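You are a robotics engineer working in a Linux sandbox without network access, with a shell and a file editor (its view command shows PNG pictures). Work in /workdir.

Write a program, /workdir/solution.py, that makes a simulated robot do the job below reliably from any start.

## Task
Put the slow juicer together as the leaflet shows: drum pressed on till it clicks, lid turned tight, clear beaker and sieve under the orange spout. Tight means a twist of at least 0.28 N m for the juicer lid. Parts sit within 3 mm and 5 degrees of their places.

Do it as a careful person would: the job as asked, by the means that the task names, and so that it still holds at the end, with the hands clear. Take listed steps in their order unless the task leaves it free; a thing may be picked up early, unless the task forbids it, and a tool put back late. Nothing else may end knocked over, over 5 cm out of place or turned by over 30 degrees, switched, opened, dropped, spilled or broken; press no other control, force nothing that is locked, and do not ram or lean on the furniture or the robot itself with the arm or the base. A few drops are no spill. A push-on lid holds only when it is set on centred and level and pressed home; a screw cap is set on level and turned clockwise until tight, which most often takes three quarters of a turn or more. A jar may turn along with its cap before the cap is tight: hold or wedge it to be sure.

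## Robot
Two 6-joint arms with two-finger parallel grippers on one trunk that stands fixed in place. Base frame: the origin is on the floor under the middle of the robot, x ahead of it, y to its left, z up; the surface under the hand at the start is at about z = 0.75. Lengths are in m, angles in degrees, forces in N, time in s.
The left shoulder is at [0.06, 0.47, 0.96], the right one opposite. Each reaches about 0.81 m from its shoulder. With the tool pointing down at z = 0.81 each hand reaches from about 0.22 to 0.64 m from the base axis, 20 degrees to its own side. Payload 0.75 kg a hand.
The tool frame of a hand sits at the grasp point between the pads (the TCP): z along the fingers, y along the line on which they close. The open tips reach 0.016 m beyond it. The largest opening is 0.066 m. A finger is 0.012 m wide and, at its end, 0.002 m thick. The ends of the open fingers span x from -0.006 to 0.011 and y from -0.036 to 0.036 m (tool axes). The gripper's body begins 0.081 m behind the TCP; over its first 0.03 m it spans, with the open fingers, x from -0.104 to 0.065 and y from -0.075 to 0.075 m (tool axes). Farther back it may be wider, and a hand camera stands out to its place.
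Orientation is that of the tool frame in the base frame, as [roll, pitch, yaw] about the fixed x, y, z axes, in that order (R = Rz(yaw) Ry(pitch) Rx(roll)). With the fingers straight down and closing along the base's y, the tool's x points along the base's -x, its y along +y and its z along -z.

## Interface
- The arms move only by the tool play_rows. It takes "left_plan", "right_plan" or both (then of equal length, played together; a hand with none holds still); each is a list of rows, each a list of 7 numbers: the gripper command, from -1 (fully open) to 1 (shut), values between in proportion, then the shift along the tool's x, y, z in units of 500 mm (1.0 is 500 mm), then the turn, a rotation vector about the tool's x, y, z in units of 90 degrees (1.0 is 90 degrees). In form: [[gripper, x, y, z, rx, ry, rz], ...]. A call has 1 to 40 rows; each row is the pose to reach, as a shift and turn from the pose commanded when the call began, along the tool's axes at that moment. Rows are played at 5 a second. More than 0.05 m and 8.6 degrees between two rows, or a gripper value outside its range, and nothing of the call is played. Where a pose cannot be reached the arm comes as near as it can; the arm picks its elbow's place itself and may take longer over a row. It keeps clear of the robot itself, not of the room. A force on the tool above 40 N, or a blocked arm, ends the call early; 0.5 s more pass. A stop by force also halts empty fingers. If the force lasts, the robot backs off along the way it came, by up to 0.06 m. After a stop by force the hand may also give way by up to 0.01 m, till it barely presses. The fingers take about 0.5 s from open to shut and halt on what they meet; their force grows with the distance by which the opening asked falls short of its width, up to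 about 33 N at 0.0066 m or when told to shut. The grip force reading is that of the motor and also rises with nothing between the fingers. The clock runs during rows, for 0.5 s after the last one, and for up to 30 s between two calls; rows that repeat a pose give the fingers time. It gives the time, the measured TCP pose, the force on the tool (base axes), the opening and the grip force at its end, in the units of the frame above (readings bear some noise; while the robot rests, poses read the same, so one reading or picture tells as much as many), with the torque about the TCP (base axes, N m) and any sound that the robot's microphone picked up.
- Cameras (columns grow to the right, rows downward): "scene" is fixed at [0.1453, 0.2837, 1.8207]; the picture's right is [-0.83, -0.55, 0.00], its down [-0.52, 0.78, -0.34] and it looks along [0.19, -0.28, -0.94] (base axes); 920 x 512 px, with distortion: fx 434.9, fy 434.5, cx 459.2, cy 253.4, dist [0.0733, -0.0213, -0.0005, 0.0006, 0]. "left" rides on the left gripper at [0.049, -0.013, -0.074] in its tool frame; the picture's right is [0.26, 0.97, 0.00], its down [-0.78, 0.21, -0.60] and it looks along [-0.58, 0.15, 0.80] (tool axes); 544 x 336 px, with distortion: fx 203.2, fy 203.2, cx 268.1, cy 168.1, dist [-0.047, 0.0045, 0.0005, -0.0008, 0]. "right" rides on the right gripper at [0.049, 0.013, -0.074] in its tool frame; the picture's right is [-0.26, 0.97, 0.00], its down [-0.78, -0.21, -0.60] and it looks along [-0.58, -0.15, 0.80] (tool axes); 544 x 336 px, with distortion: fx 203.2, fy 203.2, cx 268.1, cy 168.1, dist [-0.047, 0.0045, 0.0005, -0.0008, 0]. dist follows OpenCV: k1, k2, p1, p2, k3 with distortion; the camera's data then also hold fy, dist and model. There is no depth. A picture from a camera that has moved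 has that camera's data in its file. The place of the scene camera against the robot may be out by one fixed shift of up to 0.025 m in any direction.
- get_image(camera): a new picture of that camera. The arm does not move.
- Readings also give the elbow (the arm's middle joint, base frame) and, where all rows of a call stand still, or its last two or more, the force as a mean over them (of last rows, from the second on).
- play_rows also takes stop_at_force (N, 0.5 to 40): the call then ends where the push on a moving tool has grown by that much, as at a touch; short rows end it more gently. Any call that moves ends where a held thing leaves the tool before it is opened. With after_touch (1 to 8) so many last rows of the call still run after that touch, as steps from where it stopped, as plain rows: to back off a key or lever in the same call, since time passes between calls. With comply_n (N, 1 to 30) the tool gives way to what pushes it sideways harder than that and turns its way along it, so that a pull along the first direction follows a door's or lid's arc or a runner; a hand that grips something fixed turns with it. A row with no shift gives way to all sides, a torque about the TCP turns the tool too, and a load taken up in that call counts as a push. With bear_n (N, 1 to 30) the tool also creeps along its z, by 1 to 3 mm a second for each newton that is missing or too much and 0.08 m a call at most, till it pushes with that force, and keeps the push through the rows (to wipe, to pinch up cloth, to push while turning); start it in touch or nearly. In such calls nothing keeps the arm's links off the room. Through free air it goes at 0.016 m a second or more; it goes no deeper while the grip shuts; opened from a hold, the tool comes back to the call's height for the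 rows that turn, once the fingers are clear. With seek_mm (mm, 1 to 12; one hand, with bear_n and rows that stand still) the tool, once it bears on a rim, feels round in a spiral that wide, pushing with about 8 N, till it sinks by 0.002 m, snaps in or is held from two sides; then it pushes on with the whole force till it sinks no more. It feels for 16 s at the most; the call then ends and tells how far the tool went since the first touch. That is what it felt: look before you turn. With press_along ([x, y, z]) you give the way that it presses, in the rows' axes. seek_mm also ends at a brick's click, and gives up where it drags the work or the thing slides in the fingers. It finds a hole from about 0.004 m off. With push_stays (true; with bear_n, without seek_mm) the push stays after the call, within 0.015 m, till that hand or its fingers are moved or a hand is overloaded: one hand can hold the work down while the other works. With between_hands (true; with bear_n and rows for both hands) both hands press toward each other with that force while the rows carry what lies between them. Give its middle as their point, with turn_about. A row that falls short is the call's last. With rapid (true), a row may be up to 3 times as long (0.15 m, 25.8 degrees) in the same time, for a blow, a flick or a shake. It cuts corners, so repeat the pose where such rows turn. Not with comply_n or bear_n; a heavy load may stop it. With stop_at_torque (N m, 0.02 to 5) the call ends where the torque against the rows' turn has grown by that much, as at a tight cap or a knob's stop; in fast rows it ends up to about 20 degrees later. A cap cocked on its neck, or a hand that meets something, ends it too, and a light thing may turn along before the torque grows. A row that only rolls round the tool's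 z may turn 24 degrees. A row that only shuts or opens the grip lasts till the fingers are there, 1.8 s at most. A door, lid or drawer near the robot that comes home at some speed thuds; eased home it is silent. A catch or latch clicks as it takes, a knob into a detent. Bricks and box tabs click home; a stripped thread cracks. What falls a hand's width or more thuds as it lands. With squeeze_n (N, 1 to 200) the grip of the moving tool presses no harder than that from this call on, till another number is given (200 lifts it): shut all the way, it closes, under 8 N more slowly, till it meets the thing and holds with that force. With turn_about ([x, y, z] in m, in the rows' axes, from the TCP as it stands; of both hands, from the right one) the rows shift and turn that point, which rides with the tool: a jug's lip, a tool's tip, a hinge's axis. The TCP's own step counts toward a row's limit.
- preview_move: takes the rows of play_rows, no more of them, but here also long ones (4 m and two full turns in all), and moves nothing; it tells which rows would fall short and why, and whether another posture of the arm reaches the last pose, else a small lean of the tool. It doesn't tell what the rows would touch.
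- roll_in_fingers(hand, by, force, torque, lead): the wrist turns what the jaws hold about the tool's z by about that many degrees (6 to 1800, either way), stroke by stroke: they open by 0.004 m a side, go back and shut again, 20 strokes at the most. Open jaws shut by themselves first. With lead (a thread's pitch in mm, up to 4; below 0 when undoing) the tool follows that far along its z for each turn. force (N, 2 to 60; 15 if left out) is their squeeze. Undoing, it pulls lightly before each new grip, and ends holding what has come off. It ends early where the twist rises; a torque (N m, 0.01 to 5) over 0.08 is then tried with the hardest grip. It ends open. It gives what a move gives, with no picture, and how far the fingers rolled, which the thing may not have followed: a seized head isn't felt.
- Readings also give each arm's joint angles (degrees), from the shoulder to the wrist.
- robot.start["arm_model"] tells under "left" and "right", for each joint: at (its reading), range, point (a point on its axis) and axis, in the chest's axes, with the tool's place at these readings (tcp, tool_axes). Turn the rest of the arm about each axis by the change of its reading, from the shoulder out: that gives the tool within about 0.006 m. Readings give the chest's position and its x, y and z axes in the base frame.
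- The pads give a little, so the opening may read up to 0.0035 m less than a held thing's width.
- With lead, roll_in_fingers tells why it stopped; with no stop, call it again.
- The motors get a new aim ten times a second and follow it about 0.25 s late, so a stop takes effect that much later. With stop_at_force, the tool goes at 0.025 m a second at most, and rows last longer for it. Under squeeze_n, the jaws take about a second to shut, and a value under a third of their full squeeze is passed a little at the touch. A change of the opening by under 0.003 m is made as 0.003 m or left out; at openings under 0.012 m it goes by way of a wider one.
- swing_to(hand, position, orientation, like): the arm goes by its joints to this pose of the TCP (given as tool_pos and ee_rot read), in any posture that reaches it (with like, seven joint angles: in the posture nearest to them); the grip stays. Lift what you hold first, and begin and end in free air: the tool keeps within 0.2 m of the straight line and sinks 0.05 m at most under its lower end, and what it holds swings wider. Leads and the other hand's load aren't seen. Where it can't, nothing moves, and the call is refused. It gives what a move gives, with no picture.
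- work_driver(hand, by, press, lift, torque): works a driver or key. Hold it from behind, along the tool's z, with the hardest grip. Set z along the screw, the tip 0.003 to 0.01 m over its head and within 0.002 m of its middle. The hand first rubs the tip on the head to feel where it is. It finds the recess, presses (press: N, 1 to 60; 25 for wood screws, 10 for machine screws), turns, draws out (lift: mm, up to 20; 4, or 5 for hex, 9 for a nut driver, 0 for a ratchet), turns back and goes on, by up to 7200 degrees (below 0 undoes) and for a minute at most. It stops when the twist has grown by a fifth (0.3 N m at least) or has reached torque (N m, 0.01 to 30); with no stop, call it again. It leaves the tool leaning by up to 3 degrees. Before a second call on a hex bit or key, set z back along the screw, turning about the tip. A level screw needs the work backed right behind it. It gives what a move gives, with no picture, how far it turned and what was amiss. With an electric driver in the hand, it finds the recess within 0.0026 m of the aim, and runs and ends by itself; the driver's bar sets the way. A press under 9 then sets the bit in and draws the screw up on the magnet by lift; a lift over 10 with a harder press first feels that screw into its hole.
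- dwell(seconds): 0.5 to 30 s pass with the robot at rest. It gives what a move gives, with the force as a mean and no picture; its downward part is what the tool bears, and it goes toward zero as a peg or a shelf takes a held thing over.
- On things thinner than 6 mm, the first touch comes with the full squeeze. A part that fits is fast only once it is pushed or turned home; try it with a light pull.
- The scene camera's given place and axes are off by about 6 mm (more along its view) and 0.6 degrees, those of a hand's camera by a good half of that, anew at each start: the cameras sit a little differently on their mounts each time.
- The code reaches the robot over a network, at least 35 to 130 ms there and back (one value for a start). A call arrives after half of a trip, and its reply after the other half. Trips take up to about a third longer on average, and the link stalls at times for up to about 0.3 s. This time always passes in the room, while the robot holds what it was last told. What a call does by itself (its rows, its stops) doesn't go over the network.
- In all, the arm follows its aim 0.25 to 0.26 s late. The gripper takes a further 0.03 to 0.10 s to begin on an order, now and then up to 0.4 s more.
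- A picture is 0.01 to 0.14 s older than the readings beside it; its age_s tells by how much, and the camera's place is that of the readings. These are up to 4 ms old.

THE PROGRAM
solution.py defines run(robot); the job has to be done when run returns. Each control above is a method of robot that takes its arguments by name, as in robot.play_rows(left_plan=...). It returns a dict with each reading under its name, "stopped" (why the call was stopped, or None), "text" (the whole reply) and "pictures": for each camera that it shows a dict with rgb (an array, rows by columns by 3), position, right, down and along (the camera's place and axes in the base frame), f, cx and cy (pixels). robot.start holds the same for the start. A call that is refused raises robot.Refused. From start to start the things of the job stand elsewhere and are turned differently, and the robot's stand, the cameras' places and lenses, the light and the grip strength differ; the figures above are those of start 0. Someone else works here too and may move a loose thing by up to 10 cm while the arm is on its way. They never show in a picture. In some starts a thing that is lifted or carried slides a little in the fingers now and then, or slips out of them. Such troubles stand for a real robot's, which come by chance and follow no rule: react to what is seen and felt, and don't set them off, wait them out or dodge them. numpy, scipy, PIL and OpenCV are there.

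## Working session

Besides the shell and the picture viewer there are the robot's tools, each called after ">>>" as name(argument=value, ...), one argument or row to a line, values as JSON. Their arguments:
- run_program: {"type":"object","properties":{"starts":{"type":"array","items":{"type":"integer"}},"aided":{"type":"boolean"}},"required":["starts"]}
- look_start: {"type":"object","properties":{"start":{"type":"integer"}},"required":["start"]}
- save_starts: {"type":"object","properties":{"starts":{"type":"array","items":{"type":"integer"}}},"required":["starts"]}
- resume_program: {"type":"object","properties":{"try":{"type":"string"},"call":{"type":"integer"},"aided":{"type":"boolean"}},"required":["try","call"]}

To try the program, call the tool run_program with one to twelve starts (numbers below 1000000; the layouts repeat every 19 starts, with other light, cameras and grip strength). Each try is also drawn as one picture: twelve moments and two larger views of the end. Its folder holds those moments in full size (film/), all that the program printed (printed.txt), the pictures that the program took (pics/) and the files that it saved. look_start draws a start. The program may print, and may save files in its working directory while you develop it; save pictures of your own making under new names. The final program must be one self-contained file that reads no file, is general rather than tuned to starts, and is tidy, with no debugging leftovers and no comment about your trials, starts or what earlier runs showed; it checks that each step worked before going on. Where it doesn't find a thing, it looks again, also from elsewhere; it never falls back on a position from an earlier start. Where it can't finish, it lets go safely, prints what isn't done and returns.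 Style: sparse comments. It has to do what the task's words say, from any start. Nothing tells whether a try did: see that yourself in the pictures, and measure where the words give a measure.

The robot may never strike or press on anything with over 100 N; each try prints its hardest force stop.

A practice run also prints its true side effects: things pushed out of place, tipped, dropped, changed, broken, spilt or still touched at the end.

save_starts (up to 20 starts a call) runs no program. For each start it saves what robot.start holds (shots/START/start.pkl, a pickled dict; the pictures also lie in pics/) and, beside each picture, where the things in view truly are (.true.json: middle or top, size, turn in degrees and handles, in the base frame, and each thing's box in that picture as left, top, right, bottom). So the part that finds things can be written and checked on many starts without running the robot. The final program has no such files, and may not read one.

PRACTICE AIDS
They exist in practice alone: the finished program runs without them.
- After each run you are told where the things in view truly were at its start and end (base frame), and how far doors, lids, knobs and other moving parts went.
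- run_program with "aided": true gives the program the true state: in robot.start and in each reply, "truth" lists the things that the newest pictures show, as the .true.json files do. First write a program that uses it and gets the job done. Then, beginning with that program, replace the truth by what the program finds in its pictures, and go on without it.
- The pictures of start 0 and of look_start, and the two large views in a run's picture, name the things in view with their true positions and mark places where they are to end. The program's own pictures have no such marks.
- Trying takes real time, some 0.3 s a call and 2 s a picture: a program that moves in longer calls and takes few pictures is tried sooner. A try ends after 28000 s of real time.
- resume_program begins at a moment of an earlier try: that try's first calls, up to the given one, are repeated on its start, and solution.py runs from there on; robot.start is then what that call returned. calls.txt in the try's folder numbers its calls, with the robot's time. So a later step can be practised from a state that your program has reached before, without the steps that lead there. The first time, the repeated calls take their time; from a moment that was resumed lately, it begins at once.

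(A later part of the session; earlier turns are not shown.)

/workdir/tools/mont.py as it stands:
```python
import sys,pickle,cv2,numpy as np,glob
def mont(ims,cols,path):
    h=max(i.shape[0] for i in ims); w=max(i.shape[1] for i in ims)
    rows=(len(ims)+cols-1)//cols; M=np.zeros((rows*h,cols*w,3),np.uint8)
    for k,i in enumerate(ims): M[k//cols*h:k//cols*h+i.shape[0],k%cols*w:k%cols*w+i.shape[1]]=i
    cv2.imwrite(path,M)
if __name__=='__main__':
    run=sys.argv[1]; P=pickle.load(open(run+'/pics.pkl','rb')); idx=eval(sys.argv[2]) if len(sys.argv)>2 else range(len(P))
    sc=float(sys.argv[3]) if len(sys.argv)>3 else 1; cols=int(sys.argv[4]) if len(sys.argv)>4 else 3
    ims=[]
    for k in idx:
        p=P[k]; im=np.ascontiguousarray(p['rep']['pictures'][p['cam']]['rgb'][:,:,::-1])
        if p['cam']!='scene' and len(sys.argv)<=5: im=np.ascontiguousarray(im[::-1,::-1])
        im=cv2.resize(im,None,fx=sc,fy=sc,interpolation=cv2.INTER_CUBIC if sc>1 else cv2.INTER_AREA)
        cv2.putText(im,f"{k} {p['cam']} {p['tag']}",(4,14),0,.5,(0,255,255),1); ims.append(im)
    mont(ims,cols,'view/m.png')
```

```bash
cd /workdir; cat tools/pm.py; python3 tools/pm.py 050_start94 "[30,37,41,48]" 1.6 2; sed -n 140,220p runs/050_start94/log.txt | cut -c1-200 | grep -v "  move" 
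```

```text
"""pm.py RUN "calls" scale cols [crop x0,y0,x1,y1]: montage of a run's pictures"""
import cv2,glob,sys,numpy as np
sys.path.insert(0,'/workdir/tools')
from mont import mont
def rundir(r): return glob.glob(f'/workdir/runs/{r}*')[0]
def picfiles(run):
    calls=[int(l.split()[0]) for l in open(run+'/calls.txt') if 'get_image' in l]
    fs=sorted([f for f in glob.glob(run+'/pics/*.png') if not f.split('/')[-1].startswith('000')],key=lambda f:int(f.split('/')[-1].split('_')[0]))
    return dict(zip(calls[::-1],fs[::-1]))
if __name__=='__main__':
  run=rundir(sys.argv[1]); ims=[]; F=picfiles(run)
  sc=float(sys.argv[3]) if len(sys.argv)>3 else 1; cols=int(sys.argv[4]) if len(sys.argv)>4 else 3
  for k in eval(sys.argv[2]):
    if k in F:
        f=F[k]; im=cv2.imread(f)
        if 'scene' not in f: im=im[::-1,::-1].copy()
        if len(sys.argv)>5: x0,y0,x1,y1=eval(sys.argv[5]); im=im[y0:y1,x0:x1]
        im=(255*(im/255.)**.8).astype(np.uint8)
        im=cv2.resize(im,None,fx=sc,fy=sc,interpolation=cv2.INTER_CUBIC if sc>1 else cv2.INTER_AREA); cv2.putText(im,f'{k} '+f.split('_')[-1][:-4],(4,14),0,.5,(0,255,255),1); ims.append(im)
  mont(ims,cols,'/workdir/view/m.png')
[117]    fit base 0.84 d11.8
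[117]    fit base 0.84 d11.8
[119]    fit base 0.80 d2.2
[119]    fit base 0.80 d2.2
[119]   base at [0.388 0.049 0.75 ] -1.2 ([0.403, 0.038, 0.813], [0.75, 0.876], -91.0, 0)
[121]    fit base 0.80 d1.8
[121]    fit base 0.79 d1.9
[124]      play l pull [346.0, 54.9, 869.3] F [4.9, -6.9, -0.8] T [-0.07, 0.18, -0.23] w 5.3
[125]    fit base 0.72 d1.6
[126]      play l pull [346.0, 54.8, 869.4] F [5.9, -7.0, -5.3] T [-0.13, 0.06, -0.37] w 5.3
[127]    fit base 0.71 d0.4
[128]      play l pull [345.3, 55.3, 869.6] F [5.8, -8.2, -7.4] T [-0.15, -0.14, -0.26] w 5.3
[129]    fit base 0.72 d0.5
[130]    call 130 says stopped in row 5 (left hand): the held thing left the tool; the commanded pose is now the measured one | stopped in row 5 (left hand): the held thing left the tool; the commande
[130]      play l pull [331.9, 60.7, 881.8] F [1.9, -2.7, 0.5] T [0.11, 0.06, -0.02] w 0.0
[136]    fit base 0.83 d4.2
[136]    fit base 0.83 d4.2
[138]    fit base 0.81 d1.6
[138]    fit base 0.80 d1.6
[138]   base at [0.377 0.056 0.75 ] -1.3 ([0.393, 0.044, 0.813], [0.75, 0.876], -91.0, 0)
[140]    fit base 0.79 d1.1
[140]    fit base 0.79 d1.2
[143]      play l pull [335.1, 60.4, 870.4] F [0.0, -2.8, -4.5] T [-0.16, -0.09, -0.24] w 5.0
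[144]    fit base 0.71 d1.3
[145]      play l pull [334.8, 60.6, 870.7] F [5.3, -6.3, -6.9] T [0.02, -0.16, -0.23] w 5.0
[146]    fit base 0.71 d0.2
[147]      play l pull [334.0, 61.3, 870.5] F [2.5, -4.5, -8.5] T [-0.16, -0.17, -0.23] w 5.0
[148]    fit base 0.71 d0.6
[149]    call 149 says stopped in row 5 (left hand): the held thing left the tool; the commanded pose is now the measured one | stopped in row 5 (left hand): the held thing left the tool; the commande
[149]      play l pull [317.4, 65.4, 880.0] F [-0.3, -0.9, 1.1] T [0.07, 0.02, 0.03] w 0.0
[152] Stopped: the base could not be brought within reach. Not fitted: clear beaker, black beaker, sieve, drum, seal, cage, strainer, auger, lid, feed cone, pusher.
[154]   recovered
```

View /workdir/view/m.png

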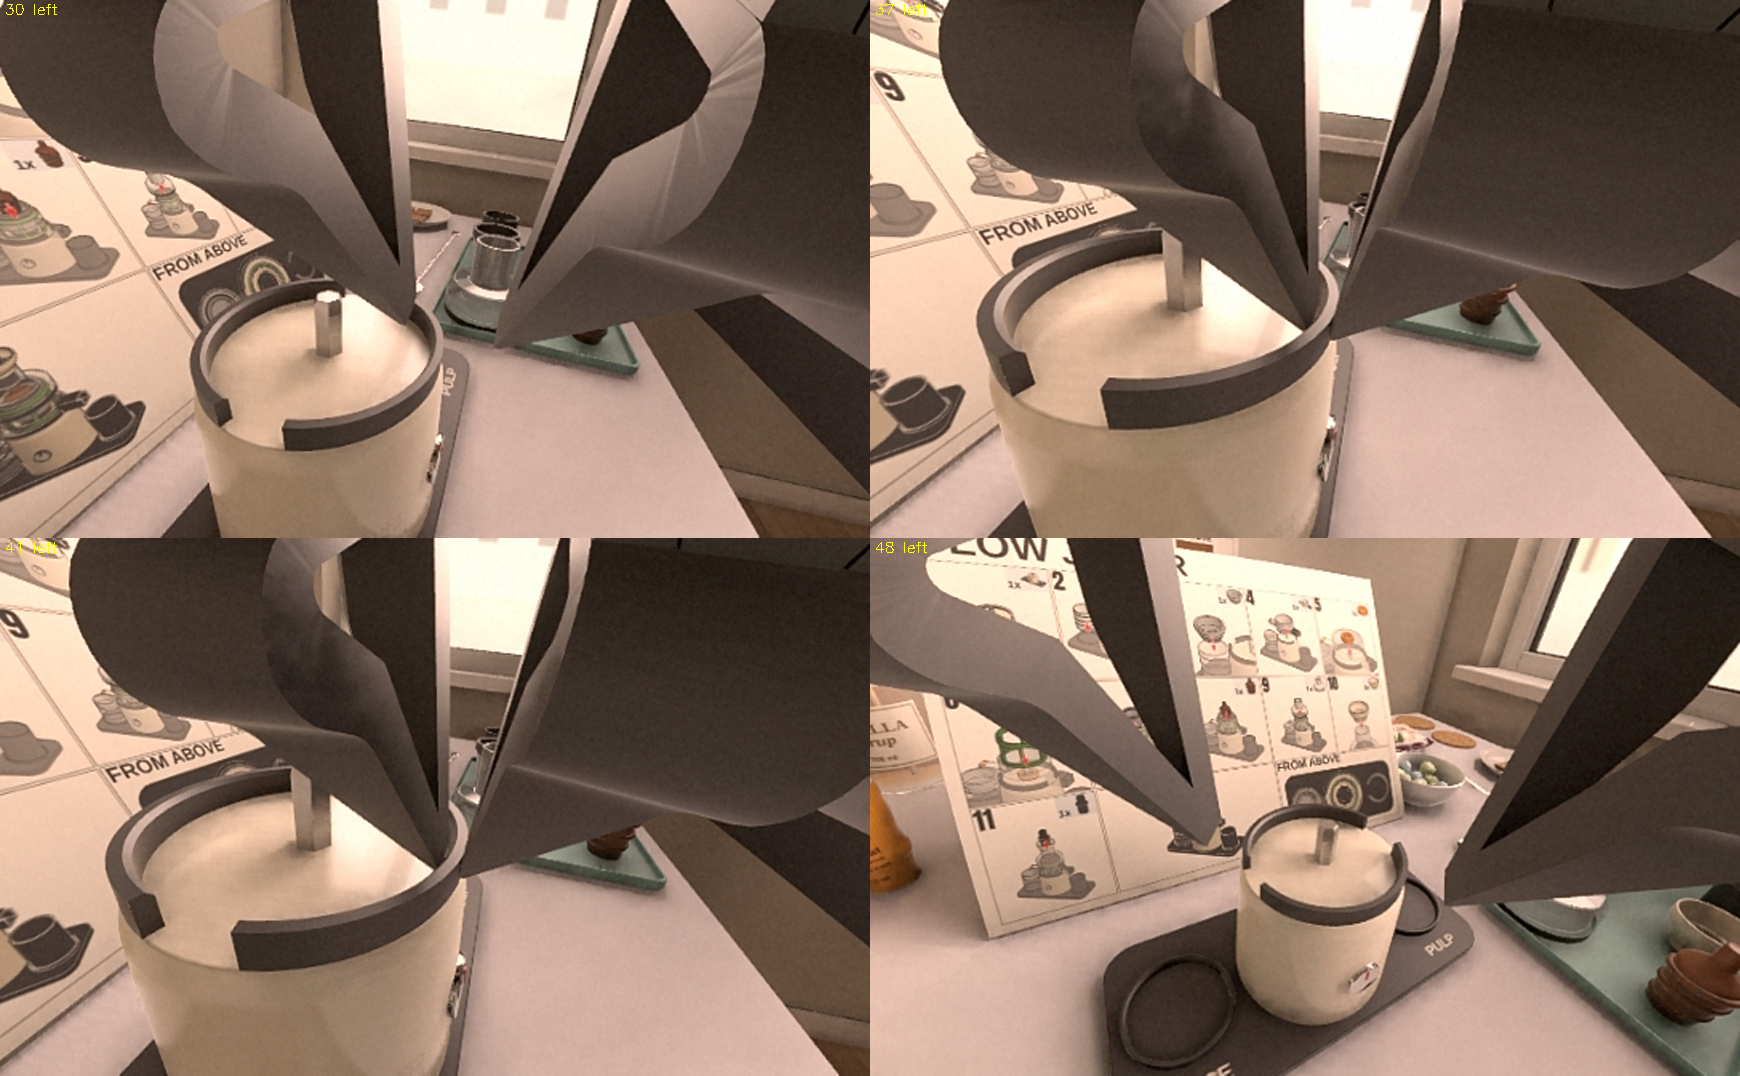

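```bash
cd /workdir; for r in runs/041_start6[89] runs/041_start7[0-5] runs/050_start9[235]; do echo == $r; grep -E "play . pull|base at|left the tool" $r/log.txt | head -16 | cut -c1-130; done
```

```text
== runs/041_start68
[28]   base at [0.604 0.058 0.75 ] -2.1 ([0.602, 0.056, 0.813], [0.75, 0.876], -92.0, 0)
[34]      play l pull [558.0, 61.5, 869.6] F [-5.3, 2.0, -3.4] T [-0.27, -0.15, 0.21] w 4.2
[36]      play l pull [558.0, 61.5, 869.5] F [-3.4, 0.7, -4.2] T [-0.3, -0.16, 0.23] w 4.2
[38]      play l pull [557.1, 61.9, 869.6] F [-2.5, -0.3, -6.9] T [-0.3, -0.17, 0.19] w 4.2
[40]      play l pull [543.8, 67.3, 870.3] F [17.7, -11.8, -8.2] T [-0.1, -0.05, 0.05] w 4.0
[42]      play l pull [525.8, 73.2, 871.3] F [17.2, -7.0, -6.1] T [-0.1, -0.18, 0.25] w 3.7
[44]      play l pull [505.8, 76.3, 872.7] F [19.9, -6.3, -10.9] T [-0.07, -0.16, 0.16] w 3.3
[46]      play l pull [485.1, 75.7, 873.2] F [17.8, 0.4, -8.4] T [0.08, -0.17, 0.12] w 3.3
[48]      play l pull [459.2, 71.7, 873.6] F [18.2, -0.6, -10.1] T [0.14, -0.14, 0.07] w 3.3
[50]      play l pull [437.8, 66.6, 873.6] F [18.4, 0.4, -7.9] T [0.13, -0.2, 0.03] w 3.3
[52]      play l pull [413.4, 62.4, 874.0] F [17.6, 1.3, -6.4] T [0.1, -0.23, 0.18] w 3.3
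[54]      play l pull [410.0, 61.2, 874.0] F [14.1, 2.3, -5.9] T [0.13, -0.1, 0.14] w 3.1
[62]   base at [0.456 0.06  0.75 ] -1.3 ([0.454, 0.06, 0.813], [0.75, 0.876], -91.0, 0)
[67]   base at [0.455 0.059 0.75 ] -0.9 ([0.454, 0.06, 0.813], [0.75, 0.876], -91.0, 0)
[245]    call 245 says stopped in row 12 (left hand): the held thing left the tool; the commanded pose is now the measured one | s
== runs/041_start69
[28]   base at [0.499 0.057 0.75 ] -0.4 ([0.5, 0.055, 0.813], [0.75, 0.876], -90.0, 0)
[36]      play l pull [453.2, 60.3, 869.8] F [0.5, -2.3, -4.7] T [-0.26, 0.06, -0.03] w 4.7
[38]      play l pull [453.3, 60.3, 869.9] F [1.7, -3.3, -7.1] T [-0.28, -0.04, -0.05] w 4.7
[40]      play l pull [452.0, 61.4, 869.9] F [-0.7, -2.4, -10.6] T [-0.29, -0.12, -0.08] w 4.7
[42]      play l pull [441.2, 66.6, 870.8] F [18.0, -10.8, -9.8] T [-0.07, 0.12, -0.18] w 4.6
[44]      play l pull [417.7, 71.3, 872.1] F [17.8, -9.5, -12.0] T [-0.01, -0.01, -0.19] w 4.6
[46]      play l pull [392.7, 72.6, 873.1] F [17.4, -7.1, -11.3] T [0.04, -0.09, -0.18] w 4.4
[48]      play l pull [364.8, 69.6, 874.3] F [14.8, -2.0, -11.5] T [0.02, -0.17, -0.17] w 4.2
[50]      play l pull [336.8, 64.2, 874.7] F [16.3, 1.0, -5.2] T [0.18, -0.2, -0.07] w 4.0
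[52]      play l pull [309.3, 60.1, 875.0] F [14.5, -1.7, -7.0] T [0.1, -0.18, 0.06] w 3.9
[60]   base at [0.368 0.063 0.75 ] 2.8 ([0.366, 0.06, 0.813], [0.75, 0.876], -87.0, 0)
[65]   base at [0.368 0.063 0.75 ] 3.5 ([0.366, 0.06, 0.813], [0.75, 0.876], -87.0, 0)
== runs/041_start70
[28]   base at [0.549 0.054 0.75 ] -0.4 ([0.55, 0.055, 0.813], [0.75, 0.876], -90.0, 0)
[34]      play l pull [503.9, 57.6, 870.0] F [-1.6, 1.8, -3.6] T [-0.24, 0.05, -0.07] w 4.6
[36]      play l pull [503.8, 57.7, 870.0] F [-2.2, 0.5, -5.4] T [-0.28, 0.02, -0.09] w 4.6
[38]      play l pull [503.7, 57.8, 870.1] F [-2.9, 0.6, -8.1] T [-0.18, -0.13, -0.05] w 4.6
[40]      play l pull [492.2, 63.2, 871.0] F [19.9, -12.2, -7.0] T [-0.07, 0.14, -0.12] w 4.6
[42]      play l pull [470.1, 67.7, 872.5] F [19.2, -10.4, -9.6] T [-0.05, -0.08, -0.11] w 4.6
[44]      play l pull [446.9, 68.1, 873.1] F [18.4, -5.6, -8.0] T [0.04, -0.16, -0.16] w 4.5
[46]      play l pull [422.4, 65.1, 874.2] F [16.9, -2.0, -8.0] T [0.06, -0.18, -0.08] w 4.2
[48]      play l pull [395.6, 58.9, 875.1] F [16.2, 0.3, -6.8] T [0.16, -0.22, 0.02] w 4.0
[50]      play l pull [372.4, 52.9, 875.6] F [16.1, 0.2, -4.6] T [0.16, -0.24, -0.06] w 3.7
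[52]      play l pull [368.6, 50.7, 875.9] F [11.9, 2.9, -2.4] T [0.06, -0.14, 0.08] w 3.4
[60]   base at [0.419 0.053 0.75 ] 5.4 ([0.416, 0.054, 0.813], [0.75, 0.876], -85.0, 0)
[65]   base at [0.419 0.055 0.75 ] 5.4 ([0.416, 0.054, 0.813], [0.75, 0.876], -85.0, 0)
[126]    call 126 says stopped in row 6 (left hand): the held thing left the tool; the commanded pose is now the measured one | st
[242]    call 242 says stopped in row 8 (left hand): the held thing left the tool; the commanded pose is now the measured one | st
== runs/041_start71
[28]   base at [0.498 0.057 0.75 ] -0.1 ([0.5, 0.055, 0.813], [0.75, 0.876], -90.0, 0)
[35]      play l pull [452.9, 59.6, 870.3] F [2.6, -3.0, -0.7] T [0.08, 0.16, 0.1] w 4.7
[37]      play l pull [453.0, 59.6, 870.3] F [1.4, -2.9, -4.1] T [-0.31, -0.16, 0.21] w 4.7
[39]      play l pull [452.2, 60.3, 870.4] F [0.9, -3.2, -5.6] T [-0.26, -0.16, 0.14] w 4.7
[41]      play l pull [440.6, 66.2, 871.0] F [15.1, -11.6, -6.2] T [-0.15, 0.04, -0.07] w 4.6
[43]      play l pull [421.3, 71.7, 872.1] F [15.4, -8.5, -11.9] T [-0.11, -0.07, -0.04] w 4.4
[45]      play l pull [400.4, 74.1, 873.0] F [16.2, -6.0, -13.2] T [-0.01, 0.01, -0.09] w 4.2
[47]      play l pull [377.7, 73.9, 873.7] F [16.5, -3.5, -11.7] T [0.05, -0.11, -0.04] w 4.0
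[49]      play l pull [352.4, 70.9, 874.6] F [17.4, -2.5, -10.3] T [0.07, -0.22, -0.04] w 3.8
[51]      play l pull [325.8, 67.9, 874.9] F [15.1, -3.0, -9.4] T [0.12, -0.19, -0.06] w 3.6
[53]      play l pull [302.4, 66.7, 875.4] F [15.7, -4.8, -8.9] T [0.05, -0.19, 0.01] w 3.4
[55]      play l pull [299.2, 66.7, 875.5] F [14.7, -4.1, -5.4] T [0.15, -0.09, -0.08] w 3.2
[63]   base at [0.347 0.066 0.75 ] 1.6 ([0.347, 0.064, 0.813], [0.75, 0.876], -88.0, 0)
[68]   base at [0.348 0.067 0.75 ] 2.3 ([0.347, 0.064, 0.813], [0.75, 0.876], -88.0, 0)
== runs/041_start72
[28]   base at [0.55  0.005 0.75 ] -0.3 ([0.55, 0.005, 0.813], [0.75, 0.876], -90.0, 0)
[35]      play l pull [504.9, 12.0, 868.5] F [7.4, -6.5, -1.1] T [-0.02, 0.17, -0.3] w 5.0
[37]      play l pull [505.1, 11.8, 868.7] F [6.3, -5.9, -4.6] T [-0.29, 0.06, -0.26] w 5.0
[39]      play l pull [505.0, 11.9, 868.7] F [6.6, -5.9, -5.4] T [-0.28, -0.01, -0.22] w 5.0
[41]      play l pull [492.1, 18.5, 868.9] F [19.7, -13.0, -5.5] T [-0.05, 0.14, -0.31] w 5.0
[43]      play l pull [473.3, 22.8, 869.9] F [18.3, -8.6, -5.3] T [0.01, -0.04, -0.08] w 5.0
[45]      play l pull [450.8, 22.6, 870.8] F [17.8, -5.0, -9.0] T [0.0, -0.1, -0.28] w 4.7
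[47]      play l pull [425.3, 18.2, 872.3] F [19.0, -3.0, -8.5] T [0.17, -0.14, -0.06] w 4.3
[49]      play l pull [404.1, 11.7, 873.2] F [16.2, -0.3, -9.5] T [0.15, -0.19, -0.03] w 4.0
[51]      play l pull [380.6, 3.4, 874.1] F [16.1, 1.0, -8.0] T [0.14, -0.09, 0.03] w 3.7
[53]      play l pull [374.8, 1.0, 874.4] F [14.9, 0.4, -3.5] T [0.23, 0.01, 0.0] w 3.7
[61]   base at [0.422 0.002 0.75 ] 6.8 ([0.421, 0.002, 0.813], [0.75, 0.876], -83.0, 0)
[66]   base at [0.421 0.003 0.75 ] 6.7 ([0.421, 0.002, 0.813], [0.75, 0.876], -83.0, 0)
== runs/041_start73
[27]   base at [ 0.487 -0.069  0.75 ] -6.5 ([0.464, -0.046, 0.813], [0.75, 0.876], -93.0, 0)
[32]      play r pull [441.3, -66.4, 870.1] F [2.7, 3.4, -2.2] T [0.08, 0.16, 0.05] w 4.7
[34]      play r pull [441.2, -66.5, 870.0] F [4.6, 6.0, -4.7] T [0.2, 0.06, 0.06] w 4.7
[36]      play r pull [440.4, -67.0, 869.9] F [5.5, 5.9, -6.3] T [0.23, -0.08, 0.09] w 4.7
[38]      play r pull [429.7, -72.0, 870.7] F [14.3, 10.8, -8.6] T [0.04, 0.11, 0.23] w 4.7
[40]      play r pull [407.6, -76.3, 871.9] F [14.0, 8.5, -12.7] T [0.1, -0.12, 0.22] w 4.7
[42]      play r pull [387.3, -76.7, 872.9] F [15.8, 6.7, -12.9] T [0.05, -0.13, 0.27] w 4.4
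[44]      play r pull [361.0, -73.7, 873.8] F [16.4, 6.1, -12.3] T [-0.02, -0.17, 0.25] w 4.2
[46]      play r pull [334.9, -70.7, 874.7] F [15.1, 5.2, -10.8] T [-0.05, -0.16, 0.2] w 3.9
[48]      play r pull [310.6, -67.5, 875.2] F [14.6, 6.6, -13.1] T [0.05, -0.16, 0.16] w 3.6
[50]      play r pull [286.7, -66.9, 875.5] F [14.7, 6.0, -10.6] T [0.06, -0.18, 0.09] w 3.4
[52]      play r pull [265.1, -67.1, 876.0] F [14.8, 4.6, -7.1] T [-0.01, -0.24, 0.11] w 3.4
[54]      play r pull [264.2, -67.8, 876.1] F [14.3, 7.1, -5.1] T [-0.04, -0.11, 0.07] w 3.1
[62]   base at [ 0.31  -0.077  0.75 ] -10.2 ([0.287, -0.063, 0.813], [0.75, 0.876], -97.0, 0)
[67]   base at [ 0.297 -0.062  0.75 ] -6.6 ([0.287, -0.063, 0.813], [0.75, 0.876], -97.0, 0)
[225]    call 225 says stopped in row 9 (left hand): the held thing left the tool; the commanded pose is now the measured one | st
== runs/041_start74
[28]   base at [0.498 0.053 0.75 ] -0.5 ([0.5, 0.055, 0.813], [0.75, 0.876], -90.0, 0)
[36]      play l pull [453.1, 56.3, 870.1] F [-1.4, -0.6, -4.1] T [-0.29, -0.05, -0.12] w 4.7
[38]      play l pull [452.9, 56.3, 870.0] F [1.4, -3.3, -7.9] T [-0.27, -0.07, -0.08] w 4.7
[40]      play l pull [451.8, 56.9, 870.0] F [-0.7, -0.4, -8.1] T [-0.24, -0.07, -0.12] w 4.7
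[42]      play l pull [440.5, 62.3, 870.6] F [15.4, -10.3, -7.9] T [-0.14, -0.08, -0.21] w 4.6
[44]      play l pull [408.8, 61.0, 882.4] F [6.3, -4.4, -1.1] T [0.02, -0.12, -0.07] w 11.0
[46]    call 46 says stopped in row 1 (left hand): the held thing left the tool; the commanded pose is now the measured one | stop
[46]      play l pull [398.2, 55.1, 880.3] F [2.6, -2.6, 0.6] T [0.08, 0.09, -0.05] w 0.0
[54]   base at [0.465 0.062 0.75 ] -1.4 ([0.468, 0.065, 0.813], [0.75, 0.876], -91.0, 0)
[59]      play l pull [419.9, 65.9, 871.2] F [0.9, -1.5, -5.7] T [-0.21, -0.12, 0.16] w 4.5
[61]      play l pull [419.9, 65.8, 871.1] F [4.2, -5.2, -8.2] T [-0.22, -0.12, 0.09] w 4.5
[63]      play l pull [418.7, 66.4, 871.2] F [3.7, -6.6, -9.8] T [-0.21, -0.13, 0.1] w 4.5
[65]      play l pull [407.8, 71.8, 872.0] F [15.8, -9.2, -11.2] T [-0.04, 0.01, -0.25] w 4.4
[67]      play l pull [388.2, 75.1, 873.1] F [15.1, -6.5, -11.2] T [-0.04, -0.14, -0.09] w 4.2
[69]      play l pull [364.6, 74.4, 873.7] F [16.3, -2.4, -11.0] T [0.09, -0.22, 0.0] w 4.0
[71]      play l pull [337.7, 68.7, 874.5] F [16.3, 2.0, -10.0] T [0.18, -0.23, 0.0] w 3.9
== runs/041_start75
[28]   base at [0.497 0.064 0.75 ] 0.5 ([0.5, 0.055, 0.813], [0.75, 0.876], -90.0, 0)
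[35]      play l pull [453.9, 68.4, 869.8] F [1.5, -2.3, -1.8] T [-0.13, 0.15, -0.21] w 5.2
[37]      play l pull [454.0, 68.3, 869.8] F [2.7, -3.0, -4.8] T [-0.17, -0.06, -0.29] w 5.2
[39]      play l pull [453.6, 68.4, 869.7] F [3.4, -4.8, -8.5] T [-0.21, -0.12, -0.19] w 5.2
[41]      play l pull [441.8, 73.7, 870.4] F [16.8, -11.2, -8.0] T [-0.1, -0.09, -0.29] w 4.8
[43]      play l pull [422.0, 78.0, 871.6] F [15.7, -8.8, -11.6] T [-0.03, -0.14, -0.27] w 4.8
[45]    call 45 says stopped in row 5 (left hand): the held thing left the tool; the commanded pose is now the measured one | stop
[45]      play l pull [375.4, 59.5, 882.8] F [0.6, -0.5, -0.8] T [0.03, -0.08, 0.02] w 0.0
[59]   base at [0.454 0.078 0.75 ] 2.8 ([0.458, 0.069, 0.813], [0.75, 0.876], -87.0, 0)
[64]      play l pull [411.4, 80.7, 870.2] F [-0.1, -1.2, -2.1] T [-0.15, -0.04, -0.24] w 5.2
[66]      play l pull [411.2, 80.8, 870.3] F [1.8, -2.9, -6.9] T [-0.19, -0.19, -0.27] w 5.2
[68]      play l pull [410.1, 81.3, 870.4] F [2.2, -4.0, -7.6] T [-0.21, -0.12, -0.27] w 4.8
[70]      play l pull [402.4, 84.3, 870.8] F [16.0, -10.9, -8.1] T [-0.08, -0.02, -0.39] w 5.2
[72]    call 72 says stopped in row 5 (left hand): the held thing left the tool; the commanded pose is now the measured one | stop
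[72]      play l pull [362.1, 70.0, 882.0] F [0.9, -1.6, 0.8] T [0.06, 0.07, 0.01] w 0.0
[80]   base at [0.431 0.084 0.75 ] 3.1 ([0.437, 0.076, 0.813], [0.75, 0.876], -87.0, 0)
== runs/050_start92
[27]   base at [ 0.468 -0.048  0.75 ] -3.2 ([0.464, -0.047, 0.813], [0.75, 0.876], -93.0, 0)
[33]      play r pull [421.9, -48.5, 869.0] F [1.1, 1.2, -0.4] T [0.07, 0.12, 0.19] w 4.8
[35]      play r pull [421.8, -48.4, 869.0] F [1.4, 2.2, -6.0] T [0.21, 0.0, 0.29] w 4.8
[37]      play r pull [421.4, -48.6, 869.1] F [2.8, 4.1, -8.6] T [0.3, -0.01, 0.33] w 5.0
[39]      play r pull [408.6, -55.5, 870.1] F [14.6, 12.6, -8.8] T [0.13, -0.01, 0.39] w 4.8
[41]      play r pull [388.6, -61.2, 871.3] F [14.5, 8.6, -11.1] T [0.05, -0.19, 0.29] w 4.8
[43]      play r pull [365.8, -62.9, 872.6] F [16.5, 6.2, -11.3] T [0.02, -0.16, 0.32] w 4.5
[45]      play r pull [339.2, -63.2, 873.6] F [15.5, 5.5, -10.6] T [-0.01, -0.19, 0.28] w 4.2
[47]      play r pull [314.5, -62.6, 874.9] F [15.9, 4.4, -8.3] T [-0.02, -0.23, 0.24] w 4.2
[49]      play r pull [289.8, -61.9, 875.0] F [15.0, 7.6, -6.9] T [-0.06, -0.13, 0.18] w 3.9
[51]    call 51 says stopped in row 4 (right hand): the held thing left the tool; the commanded pose is now the measured one | sto
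[51]      play r pull [241.5, -56.8, 870.9] F [-0.3, -0.4, -0.4] T [0.06, -0.03, 0.0] w 0.0
[59]   base at [ 0.333 -0.059  0.75 ] -5.1 ([0.346, -0.067, 0.813], [0.75, 0.876], -97.0, 0)
[67]      play r pull [286.9, -59.0, 869.2] F [1.3, 4.0, -4.0] T [0.24, -0.04, 0.29] w 4.8
[69]      play r pull [286.3, -59.5, 869.5] F [3.0, 7.2, -3.7] T [0.12, -0.02, 0.39] w 5.0
[71]      play r pull [285.2, -60.2, 869.6] F [5.2, 7.8, -9.2] T [0.11, -0.05, 0.34] w 4.8
== runs/050_start93
[28]   base at [0.499 0.054 0.75 ] -0.2 ([0.5, 0.055, 0.813], [0.75, 0.876], -90.0, 0)
[36]      play l pull [454.4, 58.2, 869.7] F [0.4, -0.9, -3.3] T [-0.16, 0.13, -0.12] w 4.9
[38]      play l pull [454.2, 58.0, 869.7] F [0.9, -1.3, -7.6] T [-0.24, 0.01, -0.22] w 4.9
[40]      play l pull [453.2, 58.5, 869.6] F [0.6, -2.0, -10.7] T [-0.25, -0.03, -0.24] w 4.9
[42]      play l pull [439.4, 64.7, 870.5] F [16.8, -11.5, -11.2] T [-0.13, -0.05, -0.26] w 4.7
[44]      play l pull [419.3, 69.8, 871.3] F [16.4, -9.2, -12.9] T [0.03, 0.0, -0.27] w 4.7
[46]      play l pull [395.4, 70.6, 872.2] F [18.0, -5.0, -11.9] T [-0.02, -0.21, -0.06] w 4.4
[48]      play l pull [365.6, 68.3, 873.0] F [17.1, -4.2, -13.1] T [0.12, -0.09, -0.16] w 4.2
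[50]      play l pull [337.3, 63.6, 874.2] F [15.8, -3.3, -11.4] T [0.16, -0.12, -0.1] w 3.9
[52]      play l pull [310.4, 58.9, 874.8] F [14.7, -0.1, -9.1] T [0.09, -0.15, -0.16] w 3.6
[54]      play l pull [306.3, 57.9, 875.0] F [13.9, -2.0, -8.4] T [0.08, -0.17, -0.06] w 3.4
[62]   base at [0.356 0.061 0.75 ] 6.9 ([0.353, 0.06, 0.813], [0.75, 0.876], -83.0, 0)
[67]   base at [0.355 0.06  0.75 ] 6.8 ([0.353, 0.06, 0.813], [0.75, 0.876], -83.0, 0)
== runs/050_start95
[34]   base at [0.455 0.035 0.75 ] 0.8 ([0.46, 0.033, 0.813], [0.75, 0.876], -89.0, 0)
[40]      play l pull [411.0, 38.3, 869.2] F [0.1, -0.8, -3.4] T [-0.24, 0.0, -0.19] w 4.7
[42]      play l pull [410.9, 38.2, 869.2] F [3.0, -4.4, -6.4] T [-0.14, -0.02, -0.08] w 4.7
[44]      play l pull [410.2, 38.2, 869.3] F [3.5, -4.5, -6.6] T [-0.21, -0.06, -0.17] w 4.7
[46]      play l pull [398.1, 45.7, 869.8] F [15.4, -11.8, -8.4] T [-0.11, 0.12, -0.14] w 4.7
[48]      play l pull [375.8, 53.9, 870.9] F [15.1, -11.4, -8.7] T [-0.08, -0.03, -0.2] w 4.7
[50]      play l pull [352.8, 60.4, 872.0] F [14.5, -9.7, -11.6] T [-0.16, -0.09, -0.13] w 4.3
[52]      play l pull [351.8, 60.8, 871.8] F [15.0, -8.1, -11.4] T [-0.11, 0.05, -0.2] w 4.3
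[60]   base at [0.397 0.058 0.75 ] -2.5 ([0.401, 0.055, 0.813], [0.75, 0.876], -92.0, 0)
[65]   base at [0.398 0.057 0.75 ] -2.2 ([0.401, 0.055, 0.813], [0.75, 0.876], -92.0, 0)
```

```bash
cd /workdir; for r in runs/045_start*; do echo "$r $(grep -c 'left the tool' $r/calls.txt)"; grep -n 'left the tool' $r/calls.txt | cut -c1-120 | head -5; done; head -40 runs/045_start80/calls.txt | cut -c1-200
```

```text
runs/045_start80 0
runs/045_start81 0
runs/045_start82 0
runs/045_start83 0
runs/045_start84 0
runs/045_start85 0
runs/045_start86 0
runs/045_start87 0
runs/045_start88 0
runs/045_start89 0
runs/045_start90 0
runs/045_start91 0
1 2.0 s swing_to
2 3.6 s swing_to
3 6.2 s play_rows
4 6.4 s get_image
5 10.7 s play_rows
6 13.3 s play_rows
7 13.4 s get_image
8 17.8 s play_rows
9 17.9 s get_image
10 25.7 s play_rows
11 28.6 s play_rows
12 28.7 s get_image
13 31.7 s play_rows
14 31.8 s get_image
15 35.9 s play_rows
16 35.9 s get_image
17 44.3 s play_rows
18 47.3 s play_rows
19 47.4 s get_image
20 50.1 s play_rows
21 50.2 s get_image
22 54.1 s play_rows
23 54.2 s get_image
24 63.4 s play_rows
25 68.2 s play_rows
26 68.3 s get_image
27 70.6 s play_rows
28 70.7 s get_image
29 74.1 s play_rows
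30 74.2 s get_image
31 77.1 s play_rows
32 78.5 s play_rows
33 80.3 s play_rows
34 81.9 s play_rows
35 82.0 s get_image
36 83.7 s play_rows
37 83.7 s get_image
38 85.4 s play_rows
39 85.5 s get_image
40 87.2 s play_rows
```

```bash
cd /workdir; ls runs | head -60 | tr '\n' ' '; for r in runs/00[5-9]* runs/01[0-3]*; do echo "== $r"; ls $r | tr '\n' ' '; done 2>/dev/null | head -60; grep -n -A32 "def pull" src_v018/80_job.py
```

```text
002_start0 003_start8 004_start8 005_start11 006_start8 007_start10 008_start10 009_start10 010_start5 011_start5 012_start5 013_start5 013_start8 014_start5 015_start5 016_start5 017_start19 017_start20 017_start21 017_start22 017_start23 017_start24 017_start25 017_start26 017_start27 017_start28 018_start26 019_start29 019_start30 019_start31 019_start32 019_start33 019_start34 019_start35 019_start36 019_start37 019_start38 020_start34 020_start35 021_start39 021_start40 021_start41 021_start42 021_start43 021_start44 022_start39 022_start40 022_start43 022_start44 023_start43 024_start43 025_start43 026_start43 027_start43 028_start43 029_start43 030_start43 031_start43 032_start45 032_start46 == runs/005_start11
calls.txt film.png log.pkl pics.pkl printed.txt solution.py == runs/006_start8
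calls.txt film.png log.pkl pics.pkl printed.txt solution.py == runs/007_start10
film.png printed.txt solution.py tape.pkl == runs/008_start10
calls.txt film.png printed.txt solution.py tape.pkl == runs/009_start10
calls.txt film.png printed.txt solution.py tape.pkl == runs/010_start5
calls.txt film.png printed.txt solution.py state_111_before_sieve.bin state_15_surveyed.bin state_50_before_clear_beaker.bin state_67_over_clear_beaker.bin state_79_before_black_beaker.bin state_99_over_black_beaker.bin tape.pkl == runs/011_start5
calls.txt film.png printed.txt solution.py state_107_before_sieve.bin state_122_over_sieve.bin state_132_before_drum.bin state_147_over_drum.bin state_15_surveyed.bin state_167_before_seal.bin state_186_over_seal.bin state_195_before_cage.bin state_213_over_cage.bin state_229_before_strainer.bin state_245_over_strainer.bin state_257_before_auger.bin state_275_over_auger.bin state_286_end.bin state_59_before_clear_beaker.bin state_76_over_clear_beaker.bin state_83_before_black_beaker.bin state_99_over_black_beaker.bin tape.pkl == runs/012_start5
calls.txt film.png printed.txt solution.py state_181_end.bin tape.pkl == runs/013_start5
calls.txt film.png id.pkl printed.txt solution.py == runs/013_start8
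calls.txt film.png id.pkl printed.txt solution.py 181:    def pull(self, arm, goal):
182-        """Pinches the front of the base's collar and slides the base to the goal."""
183-        base, options = self.base, []
184-        for swing in range(60, 91, 5):
185-            for tilt in range(30, 66, 5):
186-                R = pointing(bearing(base.world()[:3, 0]) - arm.side * swing, tilt)
187-                T = pose(.107 * UP - arm.side * .0457 * R[:, 1] - R @ PINCH, R)
188-                cost = sum(strain(arm.angles(shifted(T, p))) for p in (base.place + .02 * UP, goal))
189-                options.append((3 * cost + (90 - swing) / 25 + (tilt - 30) / 25, T))
190-        hold = min(options, key=lambda option: option[0])[1]
191-        arm.opening = 24 * MM
192-        self.travel(arm, drawn_back(shifted(hold, base.place), .045))
193-        if not self.see(arm, [base], (spread(.5, .1, .05, .3), spread(8, .1, .05, 5)), .45):
194-            raise Trouble('the base is not where it was')
195-        arm.glide(shifted(hold, base.place), pace=.006)
196-        arm.settle(shifted(hold, base.place), 1.5 * MM, 3)
197-        arm.grip(0, 5)
198-        self.belief.attach(base, arm.hand)
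199-        start, way, lead = shifted(arm.pose, 3 * MM * UP), goal - base.place, np.zeros(3)
200-        shares = [0, 0, 0, *np.linspace(0, 1, int(norm(way) / .025) + 2), 1]
201-        for before, share in zip(shares, shares[1:]):
202-            path = [arm.angles(shifted(start, s * way + lead), arm.joints.q) for s in np.linspace(before, share, 5)[[1, 2, 3, 4, 4]]]
203-            if arm.width < 2 * MM or lean(base.world()) > 8 or any(q is None for q in path):
204-                break
205-            if not arm.play([q + arm.lag.lead(q, 0) for q in path]):
206-                break
207-            lead = np.clip(lead + (start[:3, 3] + share * way - arm.pose[:3, 3]) * [.6, .6, 1.2], -.03, .03)
208-            self.see(arm, [base], [spread(1, 1, 1, 1)], .3)
209-        self.belief.attach(base, None)
210-        arm.glide(shifted(arm.pose, -3 * MM * UP), free=False)
211-        arm.grip(24 * MM)
212-        self.belief.put(base, level(base.world(), TABLE), spread(4, .3, .1, 3))
213-        arm.glide(arm.within_reach(drawn_back(arm.pose, .05)))
```

```bash
cd /workdir; for r in 007_start10 008_start10 009_start10 010_start5; do echo "=== $r"; grep -n -A30 "def pull\|def drag" runs/$r/solution.py | head -60; grep -n -i -E "pull|base|tilt" runs/$r/printed.txt | head -30 | cut -c1-200; done | cut -c1-190 | head -230
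```

```text
=== 007_start10
=== 008_start10
=== 009_start10
=== 010_start5
983:def drag(job):
984-    base=job.base; arm=job.arms[int(base.place[1]<0)]; b=job.belief
985-    for swing,slope in ((0,45),(arm.side*30,55)):
986-        job.travel(arm,job.vantage(arm,base.place+[0,0,.06],.22,slope,swing)); job.see(arm,base)
987-    y=np.mean([t.place[1] for t in job.trays]); front=np.mean([t.place[0] for t in job.trays])-.105
988-    goal=np.array([max(front+.07,.06+np.sqrt(.575**2-(.47+abs(y))**2) if abs(y)<.1 else 0,.3),y,TABLE])
989-    print('drag from',base.place,'to',goal)
990-    if base.place[0]-goal[0]<.01: return
991-    heading=arm.heading(base.place)
992-    def grasp(tilt): R=pointing(heading,tilt); return pose(base.place+[0,0,.116]-R@PINCH,R)
993-    tilt=next(t for t in range(35,75,3) if strain(arm.angles(grasp(t)))<.3); print('tilt',tilt)
994-    arm.opening=.035; job.travel(arm,drawn_back(grasp(tilt),.05)); job.see(arm,base)
995-    arm.glide(grasp(tilt),pace=.006); arm.settle(grasp(tilt),1.5*MM,2); arm.grip(0,5); print('w',arm.width)
996-    b.attach(base,arm.hand); held=inv(base.world())@arm.pose; push=np.zeros(6); want=arm.pose
997-    end=pose(goal)@held
998-    for k in range(12):
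999-        d=end[:3,3]-arm.pose[:3,3]
1000-        if abs(d[0])<.006: break
1001-        n=min(1,.025/abs(d[0])); dq=gap(arm.pose,end)
1002-        want=shifted(pose(arm.pose[:3,3],(arm.pose@step(dq*.5))[:3,:3]),[d[0]*n,d[1]*.7,d[2]])
1003-        q=arm.angles(want,arm.joints.q)
1004-        arm.follow(list(np.linspace(arm.joints.q,q,6)[1:]+push),free=False)
1005-        push=push+.6*(q-arm.joints.q)
1006-        if k%2: b.loosen(base,spread(1,1,2,2)); job.see(arm,base); print(TAP.tell('base'),base.place,lean(base.world()),push.round(1))
1007-    arm.glide(arm.pose,free=False); arm.grip(.035)
1008-    b.attach(base,None); T=base.world(); b.put(base,pose([*T[:2,3],TABLE],turn('z',bearing(T[:3,0]))),spread(4,.3,.1,3))
1009-    arm.glide(drawn_back(arm.pose,.05)); arm.opening=OPEN; job.see(arm,base); print(TAP.tell('base'),base.place,bearing(base.world()[:3,0]))
1010-    for a in (arm,job.other(arm)):
1011-        for swing,slope in ((a.side*30,60),(-a.side*20,40)):
1012-            job.travel(a,job.vantage(a,base.place+[0,0,.06],.24,slope,swing)); job.see(a,base)
1013-    print(TAP.tell('base'),base.place)
46:[('left tray', [1.4, 1.1, 0.0]), ('right tray', [1.7, 0.8, -0.6]), ('base', [-0.0, -0.0, 0.0]), ('clear beaker', [1.9, 0.8, -0.3]), ('black beaker', [1.5, 0.1, 0.1]), ('sieve', [1.6, 0.7,
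49:   fit 17 l base 475/0.84 d2.6
51:   fit 19 l base 573/0.85 d0.8
53:tilt 35
55:   fit 21 l base 383/0.81 d0.6
60:   fit 26 l base 315/0.80 d1.5
64:   fit 29 l base 340/0.77 d3.5
68:   fit 32 l base 362/0.75 d5.1
72:   fit 35 l base 386/0.41 d1.7
76:   fit 38 l base 352/0.46 d3.3
80:   fit 42 l base 465/0.85 d10.0
83:   fit 44 l base 522/0.84 d0.7
85:   fit 46 l base 383/0.83 d1.0
87:   fit 48 r base 527/0.87 d4.7
89:   fit 50 r base 339/0.91 d0.9
107:   fit 64 l clear beaker 473/0.73 d0.1; base 387/0.64 d1.0
109:   fit 66 l clear beaker 474/0.72 d0.0; base 378/0.62 d0.3
110:   fit 67 r clear beaker 181/0.35 d3.2; base 457/0.47 d3.4
121:   fit 74 r clear beaker 180/0.39 d2.2; base 440/0.46 d0.3
122:   fit 75 l clear beaker 477/0.69 d1.7; base 390/0.62 d0.2
125:   fit 78 l clear beaker 434/0.67 d1.0; base 379/0.66 d0.4
126:   fit 79 r clear beaker 272/0.34 d0.6; base 491/0.46 d0.2
157:   fit 96 r black beaker 242/0.73 d0.1; base 239/0.81 d0.6
160:   fit 98 r black beaker 239/0.69 d0.1; base 215/0.77 d0.3
161:   fit 99 l black beaker 21/0.58 d4.0; base 393/0.16 d3.6
178:   fit 106 l black beaker 10/0.00 d0.0; base 392/0.00 d0.0
179:   fit 107 r black beaker 245/0.69 d0.8; base 254/0.77 d0.2
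184:   fit 110 r black beaker 222/0.73 d1.7; base 272/0.81 d0.3
185:   fit 111 l black beaker 49/0.39 d0.4; base 393/0.16 d0.2
216:   fit 128 l sieve 0/0.00 d0.0; clear beaker 349/0.00 d0.0; base 284/0.00 d0.0
```

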